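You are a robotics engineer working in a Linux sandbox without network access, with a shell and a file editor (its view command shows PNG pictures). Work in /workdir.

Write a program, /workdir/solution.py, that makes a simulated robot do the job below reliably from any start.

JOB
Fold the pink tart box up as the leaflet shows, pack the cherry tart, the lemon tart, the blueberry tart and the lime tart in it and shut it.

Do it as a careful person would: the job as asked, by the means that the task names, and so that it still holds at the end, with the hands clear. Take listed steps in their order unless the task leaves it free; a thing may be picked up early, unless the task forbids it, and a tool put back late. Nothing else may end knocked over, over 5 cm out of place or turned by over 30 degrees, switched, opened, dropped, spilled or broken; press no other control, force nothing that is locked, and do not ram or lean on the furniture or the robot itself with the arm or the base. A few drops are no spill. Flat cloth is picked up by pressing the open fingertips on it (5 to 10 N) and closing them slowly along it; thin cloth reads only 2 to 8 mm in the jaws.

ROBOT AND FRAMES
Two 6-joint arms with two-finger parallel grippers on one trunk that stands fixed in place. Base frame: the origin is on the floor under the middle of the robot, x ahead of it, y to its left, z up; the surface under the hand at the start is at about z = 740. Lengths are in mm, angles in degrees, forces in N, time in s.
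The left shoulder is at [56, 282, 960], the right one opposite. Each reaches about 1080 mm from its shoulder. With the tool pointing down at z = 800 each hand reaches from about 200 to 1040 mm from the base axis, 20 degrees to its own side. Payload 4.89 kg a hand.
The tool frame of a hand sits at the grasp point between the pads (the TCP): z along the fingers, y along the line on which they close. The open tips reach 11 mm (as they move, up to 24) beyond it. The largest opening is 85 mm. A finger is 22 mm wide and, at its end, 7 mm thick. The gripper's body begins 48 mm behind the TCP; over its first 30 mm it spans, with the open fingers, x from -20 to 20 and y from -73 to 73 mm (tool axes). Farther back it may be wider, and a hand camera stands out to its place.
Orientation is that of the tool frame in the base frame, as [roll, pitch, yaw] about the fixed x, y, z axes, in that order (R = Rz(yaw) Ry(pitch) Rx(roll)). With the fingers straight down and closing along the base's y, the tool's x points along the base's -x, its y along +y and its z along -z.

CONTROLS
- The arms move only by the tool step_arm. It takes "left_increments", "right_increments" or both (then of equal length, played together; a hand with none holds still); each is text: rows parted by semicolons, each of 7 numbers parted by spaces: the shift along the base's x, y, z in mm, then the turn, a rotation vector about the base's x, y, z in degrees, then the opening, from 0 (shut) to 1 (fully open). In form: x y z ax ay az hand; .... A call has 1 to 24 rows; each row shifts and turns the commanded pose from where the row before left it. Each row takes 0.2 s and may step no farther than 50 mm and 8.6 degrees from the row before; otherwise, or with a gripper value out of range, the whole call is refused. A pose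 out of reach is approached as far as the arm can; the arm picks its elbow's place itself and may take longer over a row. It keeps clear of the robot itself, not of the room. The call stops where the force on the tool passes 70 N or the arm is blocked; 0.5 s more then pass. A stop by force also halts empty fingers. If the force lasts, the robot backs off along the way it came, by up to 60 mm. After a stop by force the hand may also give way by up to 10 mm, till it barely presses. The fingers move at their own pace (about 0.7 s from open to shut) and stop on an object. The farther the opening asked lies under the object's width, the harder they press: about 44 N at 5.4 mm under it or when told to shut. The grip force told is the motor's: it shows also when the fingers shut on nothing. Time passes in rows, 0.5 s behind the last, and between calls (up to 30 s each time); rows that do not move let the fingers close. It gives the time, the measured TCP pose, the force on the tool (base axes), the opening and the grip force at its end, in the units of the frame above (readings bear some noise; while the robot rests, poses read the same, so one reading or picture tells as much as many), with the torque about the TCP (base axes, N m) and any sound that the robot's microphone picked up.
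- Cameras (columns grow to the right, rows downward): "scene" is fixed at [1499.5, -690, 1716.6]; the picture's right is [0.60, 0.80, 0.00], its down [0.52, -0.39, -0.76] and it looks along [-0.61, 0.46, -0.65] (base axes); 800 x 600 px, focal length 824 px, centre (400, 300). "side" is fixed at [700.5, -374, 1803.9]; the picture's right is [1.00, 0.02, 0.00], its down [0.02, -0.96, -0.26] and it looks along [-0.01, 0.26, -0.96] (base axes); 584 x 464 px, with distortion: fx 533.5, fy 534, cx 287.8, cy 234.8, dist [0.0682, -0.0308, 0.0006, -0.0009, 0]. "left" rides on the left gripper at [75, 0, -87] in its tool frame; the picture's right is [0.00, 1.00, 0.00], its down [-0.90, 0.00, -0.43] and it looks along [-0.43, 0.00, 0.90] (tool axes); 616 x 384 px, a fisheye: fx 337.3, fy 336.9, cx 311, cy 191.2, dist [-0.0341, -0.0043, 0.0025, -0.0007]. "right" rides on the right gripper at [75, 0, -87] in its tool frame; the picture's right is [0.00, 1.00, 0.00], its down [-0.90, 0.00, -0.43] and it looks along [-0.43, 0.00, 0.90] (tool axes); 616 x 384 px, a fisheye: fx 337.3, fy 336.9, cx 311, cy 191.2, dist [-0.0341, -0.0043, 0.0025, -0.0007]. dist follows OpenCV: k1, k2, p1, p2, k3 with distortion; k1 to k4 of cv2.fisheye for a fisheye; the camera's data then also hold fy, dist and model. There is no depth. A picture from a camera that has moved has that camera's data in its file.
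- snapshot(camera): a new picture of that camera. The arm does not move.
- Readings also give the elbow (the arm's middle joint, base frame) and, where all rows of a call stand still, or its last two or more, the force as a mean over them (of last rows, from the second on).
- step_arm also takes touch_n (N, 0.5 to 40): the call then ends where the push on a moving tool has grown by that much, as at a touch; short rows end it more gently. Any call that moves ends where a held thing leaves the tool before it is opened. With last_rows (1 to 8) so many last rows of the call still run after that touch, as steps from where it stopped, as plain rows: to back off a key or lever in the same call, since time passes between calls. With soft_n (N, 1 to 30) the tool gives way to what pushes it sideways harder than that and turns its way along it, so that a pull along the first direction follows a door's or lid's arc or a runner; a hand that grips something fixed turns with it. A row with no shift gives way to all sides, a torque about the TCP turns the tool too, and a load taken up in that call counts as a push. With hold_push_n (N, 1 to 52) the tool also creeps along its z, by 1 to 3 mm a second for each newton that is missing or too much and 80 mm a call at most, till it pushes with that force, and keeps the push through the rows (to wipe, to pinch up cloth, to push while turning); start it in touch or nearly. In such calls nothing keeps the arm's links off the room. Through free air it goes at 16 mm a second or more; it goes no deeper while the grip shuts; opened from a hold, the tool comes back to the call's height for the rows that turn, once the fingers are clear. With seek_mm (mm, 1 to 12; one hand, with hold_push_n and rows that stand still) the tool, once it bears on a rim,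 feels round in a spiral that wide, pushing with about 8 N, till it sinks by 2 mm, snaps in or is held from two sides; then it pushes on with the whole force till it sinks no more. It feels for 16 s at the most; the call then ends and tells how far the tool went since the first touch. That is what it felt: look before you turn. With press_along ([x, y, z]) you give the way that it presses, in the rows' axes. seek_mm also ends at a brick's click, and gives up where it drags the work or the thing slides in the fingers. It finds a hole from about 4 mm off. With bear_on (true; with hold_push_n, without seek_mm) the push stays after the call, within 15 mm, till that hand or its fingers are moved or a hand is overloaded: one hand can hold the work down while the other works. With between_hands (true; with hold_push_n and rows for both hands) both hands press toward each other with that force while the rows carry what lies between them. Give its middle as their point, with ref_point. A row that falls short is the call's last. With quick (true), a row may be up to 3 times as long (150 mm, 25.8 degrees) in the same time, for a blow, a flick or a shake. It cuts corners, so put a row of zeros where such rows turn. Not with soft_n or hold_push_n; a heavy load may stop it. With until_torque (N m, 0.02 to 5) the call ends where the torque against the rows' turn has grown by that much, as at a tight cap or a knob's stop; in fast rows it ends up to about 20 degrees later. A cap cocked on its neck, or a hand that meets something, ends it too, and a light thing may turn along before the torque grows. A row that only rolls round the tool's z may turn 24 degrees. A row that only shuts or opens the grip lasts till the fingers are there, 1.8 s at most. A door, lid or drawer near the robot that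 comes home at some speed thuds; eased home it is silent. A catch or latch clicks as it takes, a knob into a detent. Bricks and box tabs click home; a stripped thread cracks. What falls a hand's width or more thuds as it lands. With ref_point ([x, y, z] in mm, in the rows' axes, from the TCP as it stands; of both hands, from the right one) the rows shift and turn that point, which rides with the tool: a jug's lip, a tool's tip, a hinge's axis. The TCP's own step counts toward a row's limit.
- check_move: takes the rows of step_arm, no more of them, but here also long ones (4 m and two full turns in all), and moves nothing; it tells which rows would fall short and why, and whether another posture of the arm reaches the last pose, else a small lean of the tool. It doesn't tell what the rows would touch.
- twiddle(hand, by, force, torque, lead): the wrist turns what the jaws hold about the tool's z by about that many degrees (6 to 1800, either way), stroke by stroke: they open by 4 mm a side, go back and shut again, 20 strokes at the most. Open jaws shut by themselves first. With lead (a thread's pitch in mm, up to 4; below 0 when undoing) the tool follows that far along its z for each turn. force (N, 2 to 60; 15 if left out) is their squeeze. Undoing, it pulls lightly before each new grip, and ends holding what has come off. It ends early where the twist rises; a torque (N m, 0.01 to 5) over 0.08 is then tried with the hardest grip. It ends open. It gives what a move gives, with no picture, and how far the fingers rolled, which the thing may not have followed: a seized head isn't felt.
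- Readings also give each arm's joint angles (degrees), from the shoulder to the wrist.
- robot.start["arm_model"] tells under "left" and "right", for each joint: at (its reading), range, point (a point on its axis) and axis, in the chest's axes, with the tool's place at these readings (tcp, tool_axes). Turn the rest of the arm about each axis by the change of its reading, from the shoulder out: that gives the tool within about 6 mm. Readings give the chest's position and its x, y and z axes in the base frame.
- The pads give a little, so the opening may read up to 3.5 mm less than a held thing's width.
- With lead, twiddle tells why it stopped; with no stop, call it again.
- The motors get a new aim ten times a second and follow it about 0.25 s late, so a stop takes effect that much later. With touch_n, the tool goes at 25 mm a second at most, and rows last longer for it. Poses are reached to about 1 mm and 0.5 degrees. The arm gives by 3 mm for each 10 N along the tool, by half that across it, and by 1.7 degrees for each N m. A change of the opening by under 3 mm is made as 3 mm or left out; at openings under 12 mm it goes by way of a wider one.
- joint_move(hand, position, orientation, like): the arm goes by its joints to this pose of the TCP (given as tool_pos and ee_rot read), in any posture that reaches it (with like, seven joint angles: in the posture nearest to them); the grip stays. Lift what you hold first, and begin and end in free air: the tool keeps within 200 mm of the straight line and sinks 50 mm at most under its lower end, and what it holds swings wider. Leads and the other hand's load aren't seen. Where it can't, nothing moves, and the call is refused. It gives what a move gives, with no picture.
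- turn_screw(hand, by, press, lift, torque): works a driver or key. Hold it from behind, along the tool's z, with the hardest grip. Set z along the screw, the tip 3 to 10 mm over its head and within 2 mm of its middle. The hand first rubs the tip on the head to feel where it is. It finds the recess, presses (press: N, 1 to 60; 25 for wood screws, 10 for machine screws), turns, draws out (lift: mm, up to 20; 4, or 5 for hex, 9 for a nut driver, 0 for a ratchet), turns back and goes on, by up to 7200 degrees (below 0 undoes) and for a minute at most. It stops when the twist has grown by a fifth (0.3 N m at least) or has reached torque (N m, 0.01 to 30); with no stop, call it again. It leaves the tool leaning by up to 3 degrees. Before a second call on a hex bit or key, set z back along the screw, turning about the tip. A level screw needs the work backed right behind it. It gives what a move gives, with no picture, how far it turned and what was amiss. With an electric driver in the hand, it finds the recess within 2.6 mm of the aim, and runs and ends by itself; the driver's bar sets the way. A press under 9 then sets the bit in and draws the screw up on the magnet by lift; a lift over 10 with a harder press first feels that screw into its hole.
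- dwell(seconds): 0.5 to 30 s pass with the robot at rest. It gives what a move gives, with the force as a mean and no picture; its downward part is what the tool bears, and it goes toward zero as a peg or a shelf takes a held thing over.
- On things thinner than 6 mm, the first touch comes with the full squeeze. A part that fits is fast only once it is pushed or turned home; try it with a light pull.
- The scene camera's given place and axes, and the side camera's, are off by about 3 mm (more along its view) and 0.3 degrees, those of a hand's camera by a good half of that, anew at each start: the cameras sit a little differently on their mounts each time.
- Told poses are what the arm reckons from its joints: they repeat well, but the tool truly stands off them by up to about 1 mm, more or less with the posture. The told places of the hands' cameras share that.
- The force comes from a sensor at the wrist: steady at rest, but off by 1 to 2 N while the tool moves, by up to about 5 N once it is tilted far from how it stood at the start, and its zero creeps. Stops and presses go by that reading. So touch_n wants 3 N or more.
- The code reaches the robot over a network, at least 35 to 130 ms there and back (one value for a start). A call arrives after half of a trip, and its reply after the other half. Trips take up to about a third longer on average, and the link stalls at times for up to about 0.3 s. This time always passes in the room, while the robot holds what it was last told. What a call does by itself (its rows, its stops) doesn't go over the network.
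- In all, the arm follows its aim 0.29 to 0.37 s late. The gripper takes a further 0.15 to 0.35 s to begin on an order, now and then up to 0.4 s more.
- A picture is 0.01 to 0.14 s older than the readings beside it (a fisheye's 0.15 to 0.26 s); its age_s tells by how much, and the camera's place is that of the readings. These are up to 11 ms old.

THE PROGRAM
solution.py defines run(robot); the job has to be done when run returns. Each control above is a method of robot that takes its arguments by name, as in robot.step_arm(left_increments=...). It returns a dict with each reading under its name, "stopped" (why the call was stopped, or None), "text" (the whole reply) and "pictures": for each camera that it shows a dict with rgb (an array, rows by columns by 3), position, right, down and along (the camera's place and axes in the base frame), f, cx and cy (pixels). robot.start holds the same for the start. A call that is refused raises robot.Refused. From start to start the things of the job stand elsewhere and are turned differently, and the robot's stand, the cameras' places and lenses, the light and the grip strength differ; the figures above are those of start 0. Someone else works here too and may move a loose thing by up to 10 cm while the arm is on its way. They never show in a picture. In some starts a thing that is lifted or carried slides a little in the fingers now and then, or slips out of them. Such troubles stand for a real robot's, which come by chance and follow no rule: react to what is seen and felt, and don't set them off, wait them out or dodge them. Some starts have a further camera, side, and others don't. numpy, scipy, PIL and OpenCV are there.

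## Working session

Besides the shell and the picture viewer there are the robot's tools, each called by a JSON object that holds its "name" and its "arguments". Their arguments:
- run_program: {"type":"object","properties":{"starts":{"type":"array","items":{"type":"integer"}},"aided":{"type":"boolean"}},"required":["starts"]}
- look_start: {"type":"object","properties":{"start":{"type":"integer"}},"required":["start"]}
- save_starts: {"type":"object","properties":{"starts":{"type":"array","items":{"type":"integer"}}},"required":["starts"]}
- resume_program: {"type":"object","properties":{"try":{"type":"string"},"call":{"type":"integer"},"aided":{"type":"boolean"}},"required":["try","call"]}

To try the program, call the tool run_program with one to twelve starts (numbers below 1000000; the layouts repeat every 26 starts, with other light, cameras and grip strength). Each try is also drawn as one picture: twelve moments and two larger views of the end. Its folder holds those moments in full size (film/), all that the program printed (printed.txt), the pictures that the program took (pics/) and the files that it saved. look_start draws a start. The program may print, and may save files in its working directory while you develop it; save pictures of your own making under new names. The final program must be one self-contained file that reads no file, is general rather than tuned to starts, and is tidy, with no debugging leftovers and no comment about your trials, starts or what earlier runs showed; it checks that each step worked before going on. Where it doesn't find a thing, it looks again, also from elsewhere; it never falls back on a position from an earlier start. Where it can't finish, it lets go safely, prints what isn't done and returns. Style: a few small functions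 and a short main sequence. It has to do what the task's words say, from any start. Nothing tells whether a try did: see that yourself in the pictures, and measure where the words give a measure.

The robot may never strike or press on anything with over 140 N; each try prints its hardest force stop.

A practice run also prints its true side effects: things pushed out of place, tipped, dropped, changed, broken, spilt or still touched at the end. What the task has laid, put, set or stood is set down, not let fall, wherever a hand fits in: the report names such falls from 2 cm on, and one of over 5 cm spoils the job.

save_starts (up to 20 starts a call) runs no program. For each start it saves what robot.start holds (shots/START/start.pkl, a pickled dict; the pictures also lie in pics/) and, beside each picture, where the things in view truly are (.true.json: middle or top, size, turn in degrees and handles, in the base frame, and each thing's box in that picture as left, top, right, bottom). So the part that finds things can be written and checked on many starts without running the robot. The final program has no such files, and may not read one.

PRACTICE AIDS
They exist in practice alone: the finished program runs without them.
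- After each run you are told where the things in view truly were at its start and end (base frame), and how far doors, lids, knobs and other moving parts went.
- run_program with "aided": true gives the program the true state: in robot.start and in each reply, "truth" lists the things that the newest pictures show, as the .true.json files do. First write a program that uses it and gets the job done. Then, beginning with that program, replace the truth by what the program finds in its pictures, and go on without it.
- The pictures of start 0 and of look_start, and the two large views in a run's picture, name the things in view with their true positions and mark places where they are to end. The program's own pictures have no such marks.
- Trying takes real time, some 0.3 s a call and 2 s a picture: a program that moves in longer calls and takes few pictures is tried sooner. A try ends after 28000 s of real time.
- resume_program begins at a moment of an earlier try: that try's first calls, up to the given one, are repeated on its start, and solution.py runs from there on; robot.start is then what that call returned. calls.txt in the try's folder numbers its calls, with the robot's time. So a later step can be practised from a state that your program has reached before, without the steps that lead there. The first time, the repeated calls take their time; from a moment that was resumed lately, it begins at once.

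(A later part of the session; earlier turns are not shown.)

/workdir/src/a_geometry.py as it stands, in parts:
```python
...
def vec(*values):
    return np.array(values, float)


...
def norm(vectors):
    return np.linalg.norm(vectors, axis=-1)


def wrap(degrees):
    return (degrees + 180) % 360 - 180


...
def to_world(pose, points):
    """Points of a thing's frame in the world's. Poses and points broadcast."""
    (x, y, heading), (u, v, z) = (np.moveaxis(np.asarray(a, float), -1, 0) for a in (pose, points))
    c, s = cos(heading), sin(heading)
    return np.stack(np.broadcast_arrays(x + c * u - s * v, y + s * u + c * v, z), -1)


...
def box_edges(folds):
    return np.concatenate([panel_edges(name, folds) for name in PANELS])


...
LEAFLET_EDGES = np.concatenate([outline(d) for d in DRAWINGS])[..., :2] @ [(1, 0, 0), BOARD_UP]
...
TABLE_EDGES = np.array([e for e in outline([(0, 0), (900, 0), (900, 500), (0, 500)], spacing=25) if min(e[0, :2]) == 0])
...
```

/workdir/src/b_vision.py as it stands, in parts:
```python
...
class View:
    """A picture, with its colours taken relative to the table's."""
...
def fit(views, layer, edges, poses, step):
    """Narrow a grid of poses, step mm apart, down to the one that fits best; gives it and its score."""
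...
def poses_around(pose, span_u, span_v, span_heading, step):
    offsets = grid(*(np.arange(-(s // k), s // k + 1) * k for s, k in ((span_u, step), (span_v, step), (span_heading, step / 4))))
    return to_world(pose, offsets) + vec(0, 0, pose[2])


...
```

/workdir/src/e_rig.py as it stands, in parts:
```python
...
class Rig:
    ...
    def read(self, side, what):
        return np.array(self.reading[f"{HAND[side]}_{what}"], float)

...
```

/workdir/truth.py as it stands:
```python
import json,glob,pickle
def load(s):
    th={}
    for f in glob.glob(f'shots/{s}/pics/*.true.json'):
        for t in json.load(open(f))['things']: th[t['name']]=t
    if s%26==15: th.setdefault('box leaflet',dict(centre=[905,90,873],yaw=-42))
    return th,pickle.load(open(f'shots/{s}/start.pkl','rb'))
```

```bash
cd /workdir && cat devlib.py steps.py exp_nudge.py
```

```text
import numpy as np, pickle, json
from scipy.spatial.transform import Rotation as Rot
A=lambda *a: np.array(a,float)
sin=lambda a: np.sin(np.radians(a)); cos=lambda a: np.cos(np.radians(a))
def pose(r,h): return np.array(r[h+'_tool_pos'],float), Rot.from_euler('xyz',r[h+'_ee_rot'],degrees=True)
def frame(z,x):
    z=np.array(z,float); z/=np.linalg.norm(z); x=np.array(x,float); x-=z*(x@z); x/=np.linalg.norm(x)
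    return Rot.from_matrix(np.c_[x,np.cross(z,x),z])
def tipz(w): return 11+np.sqrt(57.5**2-(w/2-5.7)**2)-44
class Dev:
    def __init__(s,robot):
        s.robot=robot; s.r=robot.start; s.log=open('log.txt','w'); s.pics=[]; s.n=0
        s.cmd={h:[*pose(s.r,h),min(85,s.r[h+'_gripper_width'])] for h in('left','right')}
        s.T={}; s.upd(s.r); s.setbox()
    def P(s,*a): print(*a,file=s.log,flush=True)
    def upd(s,r):
        s.fresh=set()
        for t in r.get('truth',[]):
            n=t['name'].replace('pink tart box','').strip() or 'box'; s.T[n]=t; s.fresh.add(n)
    def setbox(s):
        b=s.T['box']; s.o=A(b['centre'][0],b['centre'][1],740); s.B=Rot.from_euler('z',b['yaw']+90,degrees=True)
    def W(s,tip,R,w):
        R=s.B*R; return s.o+s.B.apply(tip)-R.apply([0,0,tipz(w)]),R,w
    def tip(s,h):
        p,R=pose(s.r,h); return s.B.inv().apply(p+R.apply([0,0,tipz(s.r[h+'_gripper_width'])])-s.o)
    def rows(s,h,wps,step):
        out=[]
        for p,R,w in wps:
            p0,R0,w0=s.cmd[h]
            d=p-p0; a=(R*R0.inv()).as_rotvec(degrees=True)
            n=int(max(1,np.ceil(np.linalg.norm(d)/step),np.ceil(np.linalg.norm(a)/8)))
            for i in range(n): out.append([*(d/n),*(a/n),(w0+(w-w0)*(i+1)/n)/85])
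            s.cmd[h]=[p,R,w]
        return out
    def go(s,tag='',step=35,world=False,left=None,right=None,**k):
        rs={h:s.rows(h,[(np.array(x[0],float),x[1],x[2]) if world else s.W(*x) for x in w],step) for h,w in(('left',left),('right',right)) if w}
        n=max(map(len,rs.values()))
        for h in rs: rs[h]+=[[0]*6+[rs[h][-1][6]]]*(n-len(rs[h]))
        for i in range(0,n,24):
            s.r=s.robot.step_arm(**{h+'_increments':';'.join(' '.join('%.4f'%v for v in r) for r in rs[h][i:i+24]) for h in rs},**k); s.n+=1
            if 'out of reach' in s.r['text'] or 'blocked' in s.r['text']:
                s.report('REACH '+tag,rs); raise SystemError('reach')
            if s.r['stopped']:
                for h in rs: s.cmd[h][:2]=pose(s.r,h)
                break
        s.upd(s.r); s.report(tag,rs)
        return s.r['stopped']
    def dwell(s,t=0.5,tag='dwell',hs=('left','right')):
        s.r=s.robot.dwell(seconds=t); s.n+=1; s.upd(s.r); s.report(tag,hs)
    def report(s,tag,hs):
        for l in s.r['text'].split('\n'):
            if l.startswith(('stops so','hardest')) and l not in s.seen: s.seen.add(l); s.P(s.n,l)
        if not tag and not s.r['stopped']: return
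        ab=lambda n:''.join(x[0] for x in n.split())
        f=lambda v,k=0:' '.join('%.*f'%(k,x) for x in v)
        b=s.T['box']
        s.P(s.n,tag,*[f"{h[0]}[{f(s.tip(h),1)}] w{s.r[h+'_gripper_width']:.0f}/{s.r[h+'_finger_force']:.0f} F[{f(s.B.inv().apply(s.r[h+'_contact_force']))}]" for h in hs],
            '|',f(s.B.inv().apply(A(*b['centre'])-s.o)),'%d %d'%(b['yaw'],b['tilt']),' '.join(f"{ab(n)}={t['now']:.0f}" for n,t in sorted(s.T.items()) if 'now' in t and n in s.fresh and abs(t['now'])>1.5 and (not s.show or ab(n) in s.show)),
            *[l[:200] for l in s.r['text'].split('\n') if not l.startswith(('t:','left_','right_','chest','left joints','right joints','stops so','hardest')) and ('as was asked' not in l or 'click' in l)],*[(k,s.r[k]) for k in s.r if 'sound' in k or 'hear' in k])
    show=(); seen=set()
    def hold(s,h,u,v,R,w=85,n=45,z=3):
        s.go(**{h:[([u,v,z+85],R,w),([u,v,z+25],R,w),([u,v,z+9],R,w)]})
        b=s.B.inv().apply(A(60,420 if h=='left' else -420,0)-s.cmd[h][0]*[1,1,0]); b*=0.1*n/np.linalg.norm(b); b[1]=0
        s.go('hold',**{h:[(A(u,v,z+9)+b*k,R,w) for k in (0,0,0,.25,.5,.75,1,1,1)]},hold_push_n=n,bear_on=True,press_along=[0,0,-1]); s.setbox()
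    def free(s,h,dz=100):
        w=s.cmd[h][2]/85
        s.r=s.robot.step_arm(**{h+'_increments':';'.join(['0 0 %f 0 0 0 %f'%(z,w) for z in [6,6,8]+[(dz-20)/4]*4+[0]*3])}); s.n+=1
        s.cmd[h][:2]=pose(s.r,h); s.upd(s.r)
    def snap(s,c):
        r=s.robot.snapshot(camera=c); s.n+=1; s.pics.append(r['pictures'][c]); s.upd(r); pickle.dump(s.pics,open('pics.pkl','wb'))
def pad(pt,R,w,toward):
    """tip-centre waypoint that puts the inner tip edge of the finger lying toward `toward` at pt"""
    y=R.apply([0,1,0]); y=y*np.sign(y@np.array(toward,float))
    return (np.array(pt,float)-y*w/2,R,w)
HAND={1:'left',-1:'right'}
def RT(s,out=0,fwd=0):
    """tool leaning outward by `out` and toward +u by `fwd` degrees"""
    return Rot.from_euler('yx',[fwd,-s*out],degrees=True)*frame([0,0,-1],[0,s,0])
def park(d,s,u=0):
    d.go(**{HAND[s]:[([u,s*130,140],RT(s),0)]})
def flap(d,s,hinge,out,L,face,inter,lift,top,R=None,under=True):
    h=HAND[s]; R=R or RT(s); hinge=A(*hinge,0); out=A(*out,0)
    p=lambda r,z:(hinge+out*(r+face)+[0,0,z],R,0)
    d.go(**{h:[p(L+7,85),p(L+7,20),p(L+7,6)]})
    d.go('touch',**{h:[p(L+7,-8)]},step=1.5,touch_n=3); z=d.tip(h)[2]+0.2
    d.go(**{h:[p(L+7,z+0.3),p(L+3,z+0.3)]})
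    for k in range(3):
        d.go('in',**{h:[p(L-inter,z)]*4},step=3); N=d.B.inv().apply(d.r[h+'_contact_force'])@out
        e=(d.tip(h)-hinge)@out-face-L+0.5
        hinge=hinge+out*e; d.P('edge off',round(e,1))
        if N>1.2*inter: break
    d.go('lift',**{h:[p((L-inter)*cos(a),z+(L-inter)*sin(a)) for a in [*np.linspace(0,lift,11)[1:],lift,lift]]})
    z=max(z,-0.5)
    d.go('under',**{h:[p(L+9,z+(L-inter)*sin(lift))]+under*[p(L+9,z+8),p(L+9,z+1.5),p(L+5,z+1.5),p(L+2,z+1.5)]},step=8)
    return p,z
def side(d,s,top=137):
    L=51.7;h=HAND[s]
    p,z=flap(d,s,(0,s*81.3),(0,s),L,11,8,40,top)
    d.go('a90',**{h:[p((L-1)*cos(a)+1.5*sin(a),z+1.5+(L-1)*(sin(a)-sin(14))) for a in np.linspace(14,90,12)]})
    d.go('top',**{h:[p(40*cos(a)+1.5*sin(a),z+1.5+40*sin(a)-1.5*cos(a)) for a in [*np.linspace(95,top,6),top,top]]})
    d.go('rel',**{h:[p(-25,33),p(0,42),p(28,42),p(35,60),p(35,90)]},step=10)
def ear(d,s,e,top=158,th=85,a0=-35):
    h=HAND[s]; R=RT(s,5)
    e2=A(0,s*cos(th),sin(th)); n=A(0,-s*sin(th),cos(th)); U=A(e,0,0)
    def p(a,hh=26,r=38):
        off=1.5+11*abs(cos(a))+7*abs(sin(a))
        return (A(e*83.3,s*81.3,1.5)+hh*e2+r*(cos(a)*U+sin(a)*n)-off*(-sin(a)*U+cos(a)*n),R,0)
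    d.go(**{h:[p(a0,90),p(a0,40),p(a0)]})
    d.go('ear90',**{h:[p(a) for a in np.linspace(a0,90,12)]})
    d.go('eartop',**{h:[p(a) for a in np.linspace(100,top,6)]})
    d.go('earrel',**{h:[p(a) for a in np.linspace(top,60,6)]+[p(60,95)]})
    if e<0: d.go('nudge',**{h:[([0,s*125,95],R,0),([0,s*125,38],R,0),([0,s*93,38],R,0),([0,s*93,38],R,0),([0,s*112,38],R,0),([0,s*112,95],R,0)]},step=12)
def ratchet(d,s,edge,out,L,strokes,R):
    h=HAND[s]; out=A(*out,0); hinge=A(*edge,0)-L*out
    p=lambda r,z:(hinge+out*(r+11)+[0,0,z],R,0)
    d.go(**{h:[p(L+7,85),p(L+7,20),p(L+7,6)]})
    d.go('touch',**{h:[p(L+7,-8)]},step=1.5,touch_n=3); z=d.tip(h)[2]+0.2
    for inter,lift in strokes:
        d.go('lift',**{h:[p(L+7,z+0.3),p(L+3,z+0.3),p(L,z)]+[p(L-inter,z)]*3+[p((L-inter)*cos(a),z+(L-inter)*sin(a)) for a in [*np.linspace(0,lift,2+lift//6)[1:],lift,lift]]},step=8)
        d.go('off',**{h:[p(L*cos(a)+6,z+L*sin(a)) for a in np.linspace(lift,0,4)[:-1]]+[p(L+7,z+3)]},step=8)
    return z
def front(d,s):
    h=HAND[s]; v=s*3
    d.show=('fw','wt','iw','rs','ls','rfe','lfe')
    z=ratchet(d,s,(-193,v),(-1,0),55.5,((5,10),(3.5,78)),frame([0,0,-1],[-1,0,0]))
    D=lambda a:A(-cos(a),0,sin(a))
    c=lambda al,ph,r:A(-86.8,v,z+1.5)+50.7*D(al)+r*D(al+ph)+2*D(al+ph-90)
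    def p(pt,l):
        return (pt+5.5*D(-l),RT(s,0,-l),0)
    d.go('under',**{h:[p(A(-200,v,20),0),p(A(-178,v,z+10),30)]},step=12)
    d.go('edge',**{h:[p(c(0,ph,55)-27*D(60),30) for ph in (40,50,60)]},step=6)
    for aa in ((10,20,30),(40,50,60),(70,80,91)):
        d.go('a%d'%aa[-1],**{h:[p(c(a,60,28),30-a/3) for a in aa]},step=8)
    for ph in (75,90,100):
        d.go('roll%d'%ph,**{h:[p(c(91,ph,28),-(ph-60)/4)]*3},step=5)
    d.snap(h)
    q=c(91,100,28)-[3,0,0]
    d.go('open',**{h:[pad(q,RT(s,0,10),w,[1,0,0]) for w in [*range(4,37,4),36,36]]})
    d.go('lean',**{h:[pad(q,RT(s,0,-l),36,[1,0,0]) for l in (-5,0,5,10,15)]})
    for ph in (105,120,135,150,165,175,180,185):
        l=np.interp(ph,[120,170],[15,0]); t=A(-86.8+6.3,v,z+52.2)+24*D(90+ph)+1.5*D(ph)
        d.go('pinch%d'%ph,**{h:[pad(t,RT(s,0,-l),(t[0]+88.3)/cos(l),[1,0,0])]*3},step=4)
    d.snap(h)
def crease(d,s,hinge,out,L,top,R=None,inter=7):
    h=HAND[s]
    p,z=flap(d,s,hinge,out,L,11,inter,42,top,R=R)
    d.go('a90',**{h:[p((L-1)*cos(a)+1.5*sin(a),z+1.5+(L-1)*(sin(a)-sin(14))) for a in np.linspace(14,90,12)]})
    r=0.76*L
    d.go('top',**{h:[p(r*cos(a)+1.5*sin(a),z+1.5+r*sin(a)-1.5*cos(a)) for a in [*np.linspace(95,top,9),top,top]]})
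    d.go('rel',**{h:[p(r*cos(a)+2*sin(a),z+3+r*sin(a)) for a in np.linspace(top,90,5)]+[p(30,r),p(38,60),p(38,90)]},step=10)
def drag(d,h,u,v,R,du,dv,dyaw=0):
    d.hold(h,u,v,R,n=15)
    d.go('drag',**{h:[([u+du,v+dv,12],Rot.from_euler('z',dyaw,degrees=True)*R,85)]*3},step=8,hold_push_n=15,press_along=[0,0,-1]); d.free(h)
def lidpt(be,ga,a,b,v):
    """point a along the lid from its hinge and b off its inner face"""
    t=be+ga
    return A(87+50.8*cos(be)+a*cos(t)-b*sin(t),v,1.5+50.8*sin(be)+a*sin(t)+b*cos(t))
def raise_lid(d):
    R=lambda t:Rot.from_euler('y',25-t,degrees=True)*frame([0,0,-1],[-1,0,0])
    p=lambda t,b=16,w=0,g=0:(lidpt(t,g,85,b,-76),R(t+g),w)
    d.go('over',right=[p(0,90,30),p(0,16,30)])
    d.go('pinch',right=[p(0)]*6)
    for tt in((5,10,15,20,25,30),(36,42,48,54,60),(66,72,78,84,90,90)):
        d.go('up',right=[p(t) for t in tt])
    d.go('open',right=[p(t) for t in (82,74,66,58,50)]+[p(50,16,30)]*5+[p(50,80,30)])
def shut(d,a=45,lam=21):
    d.show=('l','bw','lf')
    RL=lambda l:Rot.from_euler('yx',[-l,-10*(l>20)],degrees=True)*frame([0,0,-1],[-1,0,0])
    c=lambda t,out=0,up=-26:([87+213.3*cos(t)+12.5+out,0,1.5+213.3*sin(t)+up],RL(0),0)
    k=lambda t:np.clip((t-125)/30,0,1)
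    p=lambda t,a=136,up=0:(lidpt(90,t-90,a,-1.5,0)+[8-5*k(t),0,up-2*k(t)],Rot.from_euler('zx',[90*k(t),10*k(t)],degrees=True)*RL(0),0)
    q=lambda u,z,l=8:([u-11*cos(l),0,z],RL(l),0)
    d.go(right=[([150,-90,200],RL(0),0),c(12,35,150),c(12,35),c(12,10)]); d.go('stop',left=[([-30,25,100],RL(0),0),q(-100,100,30),q(-95,35,30),q(-91,35,30)])
    for tt in (range(14,50,5),range(54,90,5)): d.go('sweep',right=[c(t) for t in tt])
    for tt in ((94,100,106,112),(118,124,130),(135,140,145,150,155)):
        d.go('sweep',right=[p(t,np.interp(t,[120,135,155],[136,100,a])) for t in tt])
    d.go('slide',right=[p(155,a),p(180-lam,a),p(180-lam,a)],step=10)
    d.go('back',left=[q(-125,40,30),q(-125,60)])
    for u in (-105,-95,-85,-75,-69): d.go('tuck',left=[q(u,60)]*3,right=[p(180-lam,a)],step=5)
    for t in (164,168,172,176): d.go('enter',left=[q(-69,60)]*3,right=[p(t,a)]*3)
    d.go('away',left=[q(-110,64),q(-140,100,30)])
    d.go('over',right=[p(176,a,25),p(176,140,25)])
    d.go('home',right=[p(180,140,-10)],touch_n=5,step=3)
    d.free('right'); d.snap('right'); d.snap('scene'); d.dwell(1); d.dwell(30)
def run(robot):
    d=Dev(robot); d.n=69; s=-1; h='right'; v=-3; z=0
    d.show=('fw','wt','iw','rs','ls','rfe','lfe')
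    d.snap('right')
    d.go('press',right=[([-68,v,62],RT(s,0,-8),0)]*3,step=4)
    d.free('left'); 
    R=RT(1); d.go(left=[([60,125,100],R,0),([60,125,40],R,0)]); d.go('nl',left=[([60,92,40],R,0)]*3,step=6); d.go('',left=[([60,110,42],R,0),([60,110,100],R,0)])
    R=RT(1,25); d.go(left=[([60,-125,90],R,0),([60,-125,40],R,0)]); d.go('nr',left=[([60,-98,40],R,0)]*3,step=6); d.go('',left=[([60,-115,42],R,0),([60,-115,100],R,0)])
    d.hold('left',35,45,RT(1,10),w=30)
    for u,zz,l in ((-66,57,0),(-63,52,0),(-61,47,0),(-60,42,0),(-59,36,3),(-59,31,6),(-61,27,9),(-63,24,12),(-66,22,12),(-69,21,12),(-72,20,12),(-75,20,12),(-78,20,12)):
        if d.go('roll',right=[([u,v,zz],RT(s,0,l),0)]*3,step=4) or d.r['right_contact_force'][2]>40: break
    d.go('rel',right=[([-55,v,25],RT(s,0,5),0),([-55,-40,120],RT(s),0)]); d.snap(h); d.snap('scene'); d.dwell()
```

View /workdir/start0/pics/000_scene.png

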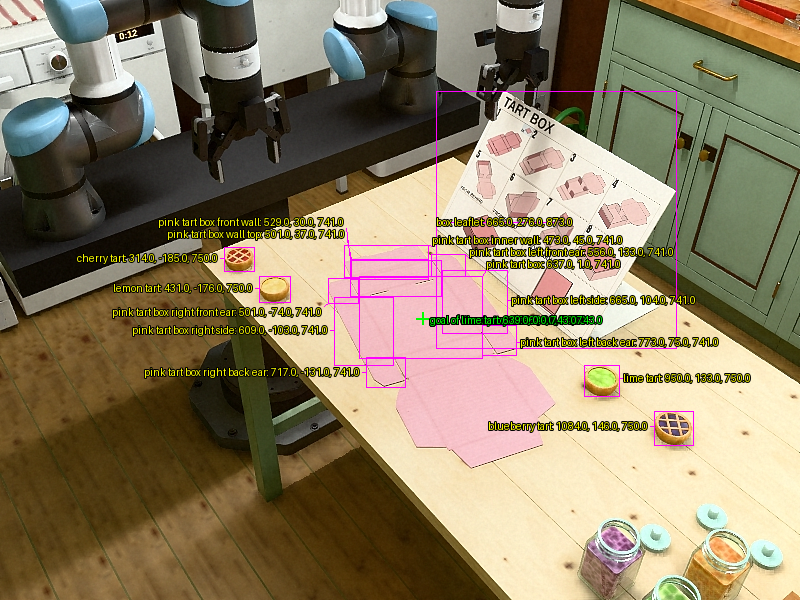

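```bash
cd /workdir && ls runs | tail -5 && cat exp.py && cat plot.py tp.py && cat exp_shut.py
```

```text
050_start32
050_start40
050_start46
050_start47
050_start49
def dev(robot):
    rig=Rig(robot); rig.park(LEFT,RIGHT); V=rig.look('scene','left','right')
    tb,ts=fit(V,'bright',TABLE_EDGES,poses_around(vec(300,-200,0),260,400,64,24),24)
    for u in (150,600):
        rig.travel(RIGHT,placed(tb,aim(u,200,HIGH,0,(15,0),85))); V+=rig.look('right')
    l,ls=fit(V,'pink',LEAFLET_EDGES,poses_around(to_world(tb,[450,400,tb[2]]),320,130,24,16),16); P(tb,ts,l,ls)
    T={n:ttart(n) for n in('cherry','lemon','blueberry','lime')}; VERB[0]=0
    def mv(tag,*a):
        s=''
        try: rig.move(RIGHT,*a)
        except Failed as e: s='STOP'
        out.append(f"{tag} w{rig.read(-1,'gripper_width'):.1f}/{rig.read(-1,'finger_force'):.1f} z{TR[n+' tart']['centre'][2]-750:.0f}{s}")
    for n in T:
        try: g=plan_grip(RIGHT,T[n],l,[T[k] for k in T if k!=n])
        except Failed: P('no grip',n); continue
        a=gripping(RIGHT,T[n],g)
        rig.travel(RIGHT,above(RIGHT,a,120),200); rig.look('right')
        if norm(ttart(n)-T[n])>3: P('MOVED',n,ttart(n)-T[n]); continue
        out=[]; W=lambda w,z=0:np.append(a[:6],w)+aim(0,0,z)
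        rig.move(RIGHT,[W(72,25),a,a],25)
        for w in (59,55,51): mv('',[W(w)])
        mv('lift',[W(51,25),W(51,25)+aim(-100*(T[n][0]>600),-30,0),W(51,25)],25); mv('down',[W(51)],10)
        mv('open',[a,W(72,25)],15); P(n,g,*out,ttart(n)-T[n],sep='|')
    rig.park(RIGHT)
import pickle
exec(open('src/a_geometry.py').read())
L=pickle.load(open('layouts.pkl','rb'))
S=0.24
def canvas(): return np.full((300,260,3),255,np.uint8)
def px(p): p=np.asarray(p); return np.int32(np.stack([130-p[...,1]*S,300-p[...,0]*S],-1))
COL=dict(cherry=(0,0,220),lemon=(0,200,220),blueberry=(140,0,80),lime=(0,200,0))
def dots(im,P,c):
    for p in px(P): cv2.circle(im,tuple(map(int,p)),1,c,-1)
def draw(s):
    tb,b,l,T=L[s]; im=canvas()
    cv2.fillPoly(im,[px(to_world(tb,[(0,0,0),(1300,0,0),(1300,640,0),(0,640,0)]))],(200,230,240))
    dots(im,to_world(b,box_edges({})[:,0]),(200,120,240))
    cv2.polylines(im,[px(to_world(l,[(-210,0,0),(210,0,0),(210,193,0),(-210,193,0)]))],True,(0,0,0))
    for n,p in T.items(): cv2.circle(im,tuple(map(int,px(p))),int(27.5*S),COL[n],-1)
    for y in(420,-420):
        cv2.circle(im,tuple(map(int,px([60,y]))),8,(0,0,0),-1)
        for r in (920,1060): cv2.circle(im,tuple(map(int,px([60,y]))),int(r*S),(170,170,170),1)
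    cv2.putText(im,str(s),(3,15),0,0.5,(0,0,0)); return im
def sheet(ims,n=7):
    ims=ims+[canvas()]*(-len(ims)%n)
    cv2.imwrite('v.png',np.vstack([np.hstack(ims[i:i+n]) for i in range(0,len(ims),n)]))
if __name__=='__main__': sheet([draw(s) for s in range(26)])
import pickle,time
from plot import *
exec(open('src/c_arms.py').read()+open('src/d_plan.py').read())
_b=best
def best(c,m,e,cost,w):
    global M
    mm=np.min(m,0); i=(np.minimum(mm,e)-cost).argmax(); M='%.0f/%d'%(mm[i],np.array(m)[:,i].argmin()); return _b(c,m,e,cost,w)
ims=[]
for s in range(26):
    tb,b,l,T=L[s]; t0=time.time(); im=draw(s); T=dict(T)
    try: w=plan_work_pose(tb,l)
    except Failed as e: print(s,e,M); ims.append(im); continue
    out=[s,w.round(),to_local(tb,w)[:2].round(),M]
    b[2]=tb[2]+wrap(b[2]-tb[2]-60)+60
    st=[b]+plan_hauls(tb,b,w); sweep=np.concatenate([slide(a,c) for a,c in zip(st,st[1:])])
    dots(im,to_world(w,box_edges({})[:,0]),(200,0,0))
    for n in sorted(T,key=lambda n:norm(T[n]-shoulder(-1))):
        o=[T[k] for k in T if k!=n]
        if np.min(spot_margins(T[n][None],tb,l,sweep,[]))>0: out.append('ok'); continue
        try: g=plan_grip(-1,T[n],l,o); out.append('| %d %d %s'%(*g,M))
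        except Failed: out.append('| LEFT'+M); g=vec(165,-52)
        try: T[n]=plan_spot(T[n],g,tb,l,sweep,o); out.append(M); cv2.circle(im,tuple(map(int,px(T[n]))),7,COL[n],2)
        except Failed: out.append('NOSPOT'+M)
    print(*out,'%.0fs'%(time.time()-t0)); ims.append(im)
sheet(ims)
def run(robot):
    d=Dev(robot); d.n=183
    d.show=('l','bw','lf')
    d.snap('right'); d.setbox()
    p=lambda t,out=40,a=120,v=-55:(lidpt(min(t,88),max(t-88,0),a,-1.5-6*abs(sin(t)),v),RT(-1,out),0)
    RL=Rot.from_euler('y',-15,degrees=True)*frame([0,0,-1],[-1,0,0])
    d.go(right=[([150,-150,190],RT(-1,10),0),p(12,v=-130)]); 
    d.free('left'); d.hold('left',-79,25,RL,w=0,n=25,z=57)
    d.go('rod',right=[p(12)],step=10)
    d.go('sweep',right=[p(t) for t in range(16,89,6)])
    for tt in ((94,100,106,112,118,124,130),(135,140),(145,150),(154,158,158)):
        d.go('sweep',right=[p(t,np.interp(t,[100,140],[40,10])) for t in tt])
    d.free('left',20); d.report('free',['left'])
    q=lambda u,z:([u,25,z],RL,0)
    d.go('tuck',left=[q(-92,76),q(-77,76),q(-77,76)],step=5)
    d.go('enter',left=[q(-77,76),q(-77,70),q(-77,64),q(-77,62),q(-77,62)],right=[p(t,10) for t in (160,162,165,168,168)])
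    d.go('away',left=[q(-110,64),q(-130,90)])
    for t in (172,175,178,180,181,182,183,184,185,186):
        d.go('sweep',right=[p(t,10)]*3)
        if d.r['right_contact_force'][2]>25: break
    d.free('right'); d.snap('right'); d.snap('scene'); d.dwell(3)
```

```bash
cd /workdir && python3 tp.py 2>&1 | cut -c1-170
```

```text
0 [504. -90. -16.] [270. 150.] 50/0 | 0 0 48/0 15/0 | 0 0 151/0 15/6 | -155 -45 33/0 15/7 | LEFT-164/0 1/8 2s
1 [499. -90. -16.] [300. 150.] 48/0 | 0 0 129/0 15/0 | 0 0 65/0 16/5 | 0 35 43/0 18/3 | -165 -58 15/0 11/9 2s
2 [427. -26. -20.] [180. 165.] 52/26 | 0 0 134/0 18/5 | 0 0 32/0 16/6 | 0 15 75/0 18/9 | LEFT-29/0 7/9 2s
3 [ 506. -192.  -16.] [315. 150.] 21/0 | 115 15 29/0 15/0 | 0 0 58/0 18/5 | 0 0 230/0 15/9 | -160 -45 29/0 18/9 1s
4 [489. -97. -32.] [210. 120.] 46/3 | 0 0 141/0 15/0 ok ok | 0 25 61/0 16/9 1s
5 [428.  -5.  -4.] [180.  90.] 52/26 | 0 0 131/0 19/3 ok | 0 35 79/0 19/9 | LEFT-172/0 6/9 1s
6 [475. -93. -16.] [270. 150.] 43/0 | 0 0 59/0 15/0 | 20 0 27/0 20/9 | 0 15 49/0 17/9 | -155 -45 35/0 15/8 1s
7 [540. -92. -16.] [345. 150.] 49/0 | 0 0 81/0 15/0 ok | 0 15 81/0 16/2 | 0 25 34/0 16/5 1s
8 [485. -89. -16.] [270. 150.] 40/0 | 0 0 77/0 15/0 | 10 0 25/0 20/9 | 0 0 25/0 11/7 | 0 35 36/0 2/5 2s
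9 [ 499. -148.  -16.] [285. 150.] 40/0 | 0 0 28/0 15/0 | 0 0 31/0 16/6 | 0 25 88/0 20/7 | -155 -45 35/0 2/8 2s
10 [ 557. -120.   -8.] [345. 120.] 33/0 | 0 0 123/0 19/5 ok | 0 25 94/0 18/7 | 15 25 24/0 15/5 1s
11 [ 546. -167.   -8.] [345. 120.] 28/0 | 0 0 62/0 15/5 | 0 0 122/0 16/5 | 0 15 53/0 18/4 | -170 -52 30/0 19/3 2s
12 [ 524. -194.  -12.] [315. 150.] 16/0 | 0 0 22/0 17/5 ok | 0 25 44/0 20/3 | 0 35 64/0 15/0 1s
13 [ 513. -120.   -8.] [330. 120.] 40/26 | 0 0 90/0 15/0 | 0 0 85/0 15/5 | 0 25 59/0 17/3 | -170 -52 27/0 17/9 1s
14 [ 434. -149.  -41.] [150. 195.] 12/0 | 0 0 34/0 15/5 | 0 0 96/0 19/9 ok | 0 25 63/0 15/1 1s
15 [534. -29. -41.] [195. 105.] 37/14 | 0 0 163/0 21/9 ok ok | 0 25 26/0 NOSPOT-4/4 1s
16 [460. -60. -20.] [255. 180.] 47/0 | -90 15 25/0 17/4 | 0 0 142/0 15/0 | 0 15 81/0 10/4 | -165 -45 29/0 24/3 2s
17 [379. -48. -16.] [165. 195.] 34/4 | 0 0 127/0 15/3 | -20 0 27/0 16/9 | 0 15 31/0 17/2 | -155 -45 33/0 16/9 2s
18 [508. -87. -16.] [300. 150.] 44/0 | 0 0 121/0 15/0 | 0 0 63/0 22/5 | 0 15 39/0 16/2 | -160 -45 27/0 15/9 2s
19 [ 519. -143.  -16.] [315. 150.] 39/0 | 105 15 31/0 15/0 | 0 0 53/0 22/5 | 0 0 34/0 18/9 | 0 15 37/0 18/3 2s
20 [ 512. -126.   -4.] [315. 105.] 34/26 | 0 0 45/0 17/6 | 15 0 27/0 15/0 | -155 -45 33/0 15/0 | -180 -58 8/0 11/6 2s
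21 [ 510. -108.  -12.] [255. 135.] 42/0 | 0 0 131/0 17/5 | 30 0 25/0 16/6 | 35 15 27/0 15/7 | -175 -58 21/0 15/0 2s
22 [ 512. -192.  -12.] [315. 150.] 34/10 | 115 15 26/0 15/0 ok | 0 0 67/0 15/9 | 0 35 31/0 18/9 2s
23 [493. -74.  -8.] [240. 120.] 49/26 | 0 0 82/0 18/9 | 30 0 26/0 15/0 | 0 35 63/0 15/0 | -180 -58 14/0 11/3 2s
24 [445. -56. -20.] [240. 180.] 44/0 | 0 0 143/0 17/5 | 0 0 86/0 15/0 | 0 15 50/0 15/3 | -155 -45 27/0 18/9 2s
25 [ 525. -173.   -8.] [315. 120.] 23/0 ok | 0 0 60/0 15/0 | 0 25 80/0 16/3 | LEFT-9/0 6/9 1s
```

View /workdir/v.png

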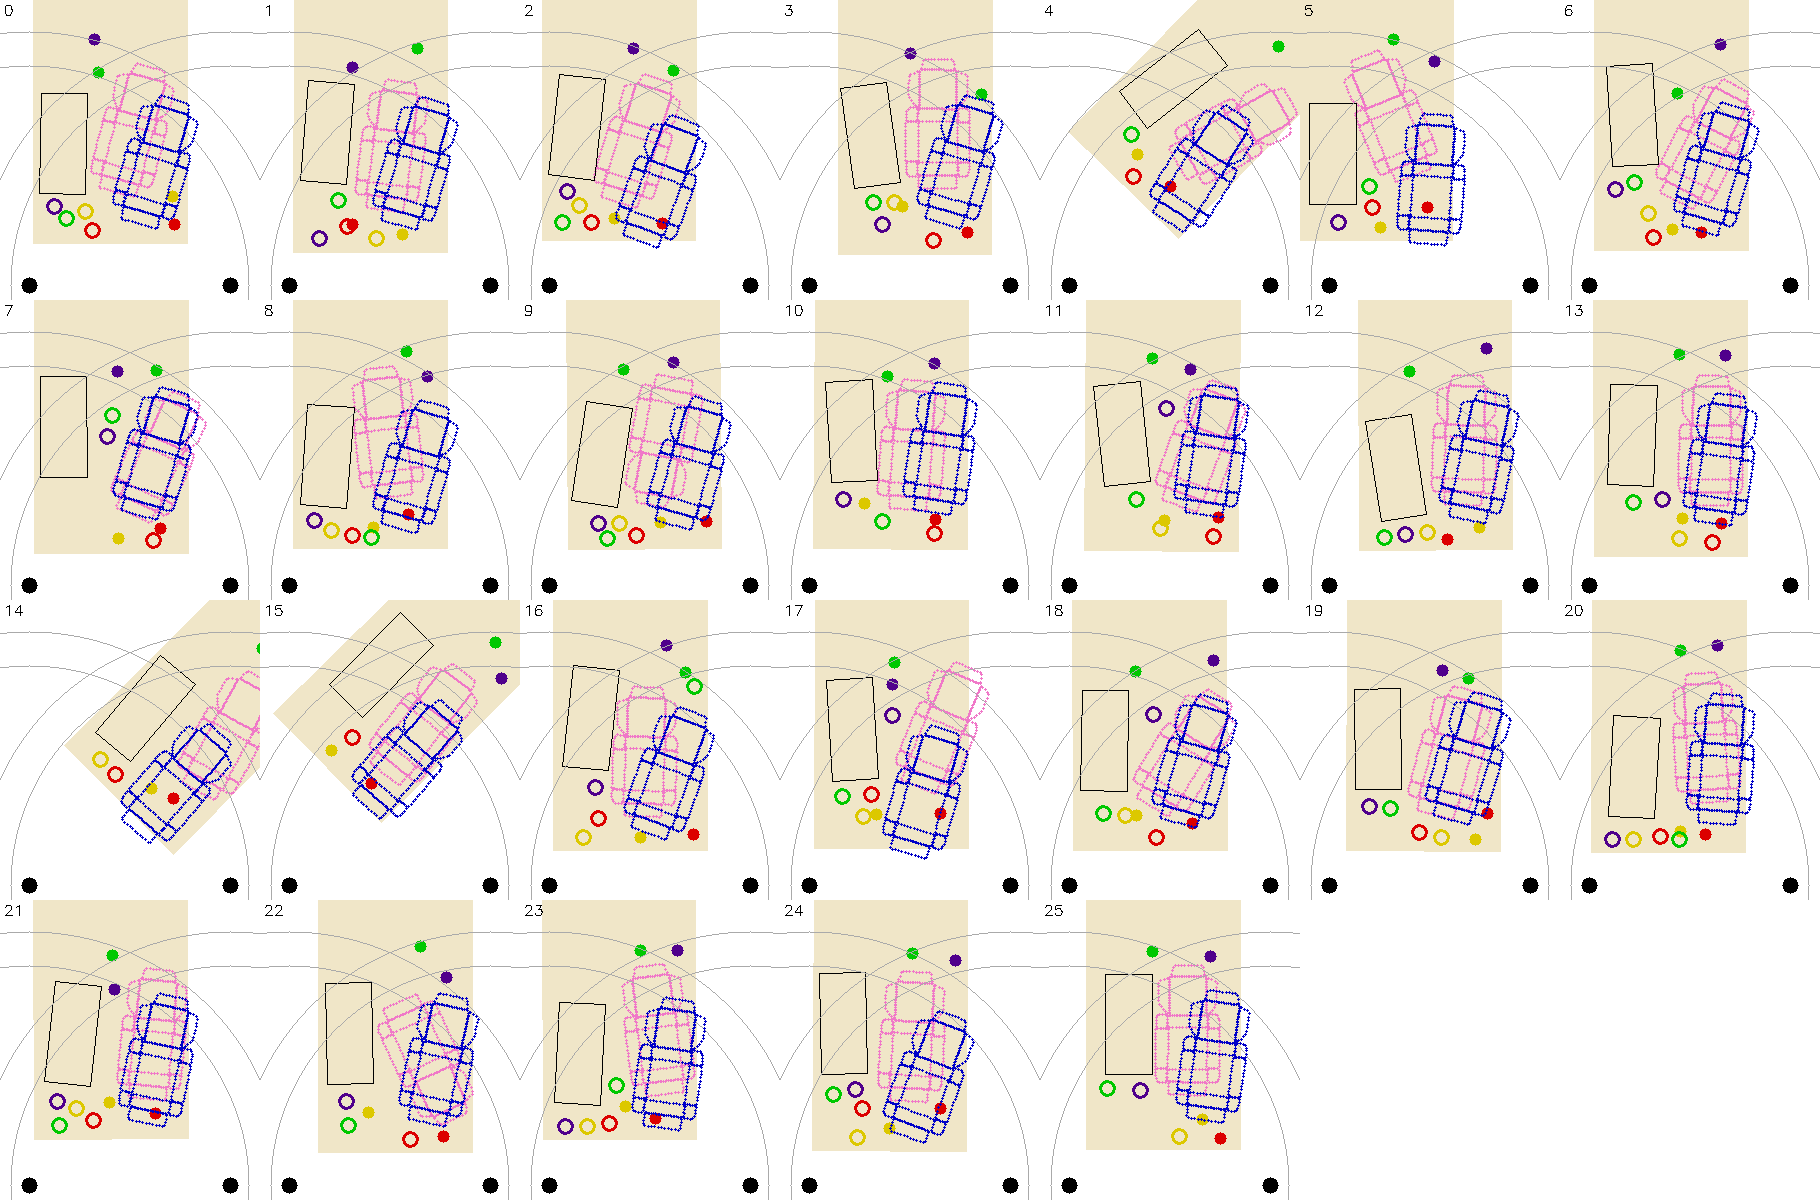

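```bash
cd /workdir && for d in runs/049* runs/050*; do head -1 $d/log.txt | cut -c1-200; done; cat tt2.py; ls runs/050_start32; python3 - <<'E'
import pickle
s=pickle.load(open('shots/0/start.pkl','rb'))
print([ (j['at'],j['range']) for j in s['arm_model']['right']['joints']] if 'joints' in s['arm_model']['right'] else s['arm_model']['right'])
print(s.keys())
E
grep -h -i "would meet\|out of reach\|blocked" runs/*/log.txt | sed 's/.*|//' | cut -c1-330 | tail -5
```

```text
64 1.1s w64.5/0.1 [0.0, 0.0, 0.0] z0 [-0.3  2.2 -1.3] [55.0, 55.0, 21.0]
10 travel r[720.5 -41.9 338.9] w85/0.0 F[-0 -0 -0] right hand out of reach, approached as far as the arm can: row 11 (row 11: joint 3 at its end (1 is at the shoulder); short by 13.0 mm and 0.0 degree
[ 184.875   -166.625    -45.09375] 0.36577517 [ 734.13120266 -137.80271515  -40.46875   ] 0.056723684
10 travel r[719.4 -41.8 340.3] w85/0.0 F[0 0 1] right hand out of reach, approached as far as the arm can: row 12 (row 12: joint 3 at its end (1 is at the shoulder); short by 27.0 mm and 0.0 degrees)
10 travel r[722.2 -45.7 338.8] w85/0.1 F[-0 -0 0] right hand out of reach, approached as far as the arm can: row 10 (row 10: joint 3 at its end (1 is at the shoulder); short by 14.0 mm and 0.0 degrees
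10 travel r[693.3 6.2 338.9] w85/0.0 F[-1 0 -0] right hand out of reach, approached as far as the arm can: row 9 (row 9: joint 3 at its end (1 is at the shoulder); short by 5.0 mm and 0.0 degrees)
import time,pickle,sys,glob
DBG=[]
exec(open('src/a_geometry.py').read()+open('src/b_vision.py').read()+open('src/c_arms.py').read())
from truth import load
L=pickle.load(open('layouts.pkl','rb')); sets=[]
for s in range(26): st=load(s)[1]; sets.append((s,[st['pictures'][c] for c in('scene','left','right')]))
for f in sorted(glob.glob('runs/045*/pics.pkl')+glob.glob('runs/050*/pics.pkl')+glob.glob('runs/047*/pics.pkl')):
    s=int(f.split('start')[1].split('/')[0]); P=[p[3] for p in pickle.load(open(f,'rb'))]
    sets.append((s,[p for p in P if p['position'][2]>1030])); sets+=[(s,[p]) for p in P if p['position'][2]<1030]
CL=[];G={};bad=[]
for s,P in sets:
    tb,b,l,T=L[s%26]; V=[View(p) for p in P]; DBG.clear()
    spots=to_world(tb,grid(range(20,1000,6),range(20,620,6),[0])); spots=spots[np.minimum(*(norm(spots-shoulder(k)) for k in HAND))<1130]
    F=tarts_in(V,spots,list(T)); far=spots[np.min([norm(spots-t) for t in T.values()],0)>50]; sc=np.array([likeness(v,far,list(T)) for v in V]); i=np.unravel_index(sc.argmax(),sc.shape); bad.append((round(float(sc.max()),2),s,len(P),'none',i[0],i[1],far[i[2]].round()))
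    if len(P)>1:
        e={n:round(norm(F[n]-T[n])) if n in F else None for n in T}
        if any(x is None or x>22 for x in e.values()): print(s,len(P),e)
    for sp,c,n,z in DBG:
        e=norm(T[n]-sp)
        if e<30: G.setdefault((n,len(P)==1),[]).append(c)
        else: bad.append((round(float(c),2),s,len(P),n,sp[:2].round(),round(e),round(z)))
        if len(P)==1 and e<30: CL.append('%d%s %.1f/%.2f'%(s,n[:2],e,c))
for k,v in sorted(G.items()): print(k,len(v),np.percentile(v,(0,5,20,50,100)).round(2))
for b in sorted(bad,key=lambda b:-b[0])[:8]: print(*b)
print(*CL,sep='; ')
calls.txt
film
film.png
log.txt
pics
pics.pkl
printed.txt
solution.py
{'at': [6.51, -2.49, 0.0, 102.53, 100.08, 89.98, 6.51], 'range': [[-170.0, 170.0], [-95.0, 112.0], [0.0, 0.0], [2.0, 164.0], [-66.0, 273.0], [-170.0, 170.0], [-175.0, 175.0]], 'point': [[60.0, -420.0, 0.0], [44.4, -282.9, 0.0], [44.4, -282.9, 0.0], [40.9, -415.1, 424.6], [424.4, -371.4, 356.3], [410.0, -245.2, 356.3], [509.4, -233.9, 256.3]], 'axis': [[0.0, 0.0, 1.0], [-0.1133, 0.9936, 0.0], [0.0, 0.0, 0.0], [-0.1133, 0.9936, 0.0], [0.1133, -0.9936, 0.0], [-0.9936, -0.1133, -0.0007], [0.0006, 0.0004, -1.0]], 'slides': [False, False, False, False, False, False, False], 'tcp': [509.5, -233.8, 114.3], 'tool_axes': [[-1.0, 0.0001, -0.0006], [0.0001, 1.0, 0.0004], [0.0006, 0.0004, -1.0]]}
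dict_keys(['stopped', 'text', 't', 'left_tool_pos', 'left_ee_rot', 'left_contact_force', 'left_moment', 'left_gripper_width', 'left_finger_force', 'left_joint angles', 'left_elbow', 'right_tool_pos', 'right_ee_rot', 'right_contact_force', 'right_moment', 'right_gripper_width', 'right_finger_force', 'right_joint angles', 'right_elbow', 'chest position', 'chest axes', 'pictures', 'arm_model'])
    raise Failed(f"the {HAND[side]} arm stopped: {self.reading['stopped'] or 'out of reach'}")
<run_path>.Failed: the right arm stopped: out of reach
10 travel r[693.3 6.2 338.9] w85/0.0 F[-1 0 -0] right hand out of reach, approached as far as the arm can: row 9 (row 9: joint 3 at its end (1 is at the shoulder); short by 5.0 mm and 0.0 degrees)
    raise Failed(f"the {HAND[side]} arm stopped: {self.reading['stopped'] or 'out of reach'}")
<run_path>.Failed: the right arm stopped: out of reach
```

```bash
cd /workdir && cat > tv2.py <<'E'
import time,pickle,sys,glob
DBG=[]
exec(open('src/a_geometry.py').read()+open('src/b_vision.py').read()+open('src/c_arms.py').read())
from truth import load
L=pickle.load(open('layouts.pkl','rb')); sets=[]
for s in range(26): st=load(s)[1]; sets.append((s,[st['pictures'][c] for c in('scene','left','right')]))
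for f in sorted(glob.glob('runs/045*/pics.pkl')+glob.glob('runs/050*/pics.pkl')+glob.glob('runs/047*/pics.pkl')):
    s=int(f.split('start')[1].split('/')[0]); P=[p[3] for p in pickle.load(open(f,'rb'))]
    sets.append((s,[p for p in P if p['position'][2]>1030]))
for s,P in sets:
    tb,b,l,T=L[s%26]; V=[View(p) for p in P]; t0=time.time()
    e=lambda a,b:'%2.0f/%.1f'%(norm((a-b)[:2]),abs(wrap(a[2]-b[2])))
    t,ts=fit(V,'bright',TABLE_EDGES,poses_around(vec(300,-200,0),260,400,64,24),24)
    bb,bs=fit(V,'pink',box_edges({})[::2],poses_around(to_world(t,[430,230,t[2]]),260,230,180,32),32)
    ll,ls=fit(V,'pink',LEAFLET_EDGES,poses_around(to_world(t,[450,400,t[2]]),320,130,24,16),16)
    print(s,len(P),'%.2f'%ts,e(t,tb),'%.2f'%bs,e(bb,b),'%.2f'%ls,e(ll,l),'%.0fs'%(time.time()-t0))
E
python3 tv2.py
```

```text
0 3 0.65  1/0.1 0.19  1/0.0 0.09 13/0.9 1s
1 3 0.48  2/0.1 0.23  0/0.0 0.16  4/1.9 1s
2 3 0.81  8/0.0 0.27  7/0.2 0.11  1/1.2 1s
3 3 0.34  0/0.1 0.17  1/0.3 0.19  0/0.0 1s
4 3 0.42  3/0.5 0.27  1/0.0 0.12  1/0.3 1s
5 3 0.80  1/0.0 0.19  1/0.2 0.15  1/0.2 1s
6 3 0.61  2/0.2 0.23  5/0.1 0.19  1/0.3 1s
7 3 0.32  5/0.0 0.14  1/0.2 0.17  2/2.1 1s
8 3 0.77 11/0.1 0.18  1/0.2 0.10  2/1.1 1s
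9 3 0.87  0/0.0 0.25  0/0.2 0.10  3/1.3 1s
10 3 0.55  3/0.3 0.16 11/0.1 0.15  1/0.5 1s
11 3 0.73  2/0.2 0.27  1/0.0 0.19  6/2.7 1s
12 3 0.52  7/0.4 0.20  1/0.1 0.15  1/0.2 1s
13 3 0.42  2/0.2 0.19  0/0.1 0.16  0/0.2 1s
14 3 0.76  2/0.1 0.21  1/0.1 0.12  0/0.2 1s
15 3 0.79  1/0.0 0.26  1/0.1 0.13  0/0.2 1s
16 3 0.88  0/0.0 0.21  1/0.1 0.14  1/0.0 1s
17 3 0.38  0/0.0 0.17  1/0.2 0.13  2/0.6 1s
18 3 0.59  2/0.1 0.14  1/0.2 0.13  1/0.1 1s
19 3 0.63  1/0.2 0.19  1/0.1 0.16  2/0.6 1s
20 3 0.41  9/0.2 0.21  2/0.2 0.09  3/1.3 1s
21 3 0.47  1/0.2 0.16  1/0.2 0.19  1/0.0 1s
22 3 0.81  0/0.0 0.17  1/0.3 0.16  8/0.8 1s
23 3 0.87  1/0.1 0.19  1/0.2 0.17  0/0.2 1s
24 3 0.81  2/0.1 0.19  1/0.1 0.16  2/1.0 1s
25 3 0.69  1/0.1 0.14  0/0.3 0.05  0/0.1 1s
0 3 0.59 16/0.1 0.22  9/0.2 0.17  1/0.3 1s
1 3 0.68  2/0.1 0.23  1/0.1 0.16  4/1.7 1s
13 3 0.79  2/0.2 0.13  1/0.4 0.15  1/0.8 1s
16 3 0.87  1/0.0 0.24  4/0.1 0.15  4/2.2 1s
20 3 0.77  4/0.1 0.12  2/0.2 0.16 15/2.0 1s
1 3 0.68  2/0.1 0.23  1/0.1 0.16  4/1.7 1s
32 4 0.55  7/0.2 0.14  1/0.1 0.16  2/0.9 2s
40 5 0.56 15/0.2 0.20  5/0.3 0.13  1/0.8 2s
46 4 0.49 13/0.3 0.25 11/0.2 0.17 18/1.5 2s
47 4 0.54  6/0.2 0.28  4/0.4 0.15  3/2.1 2s
49 4 0.66  4/0.3 0.17  4/0.1 0.18  3/1.5 2s
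```

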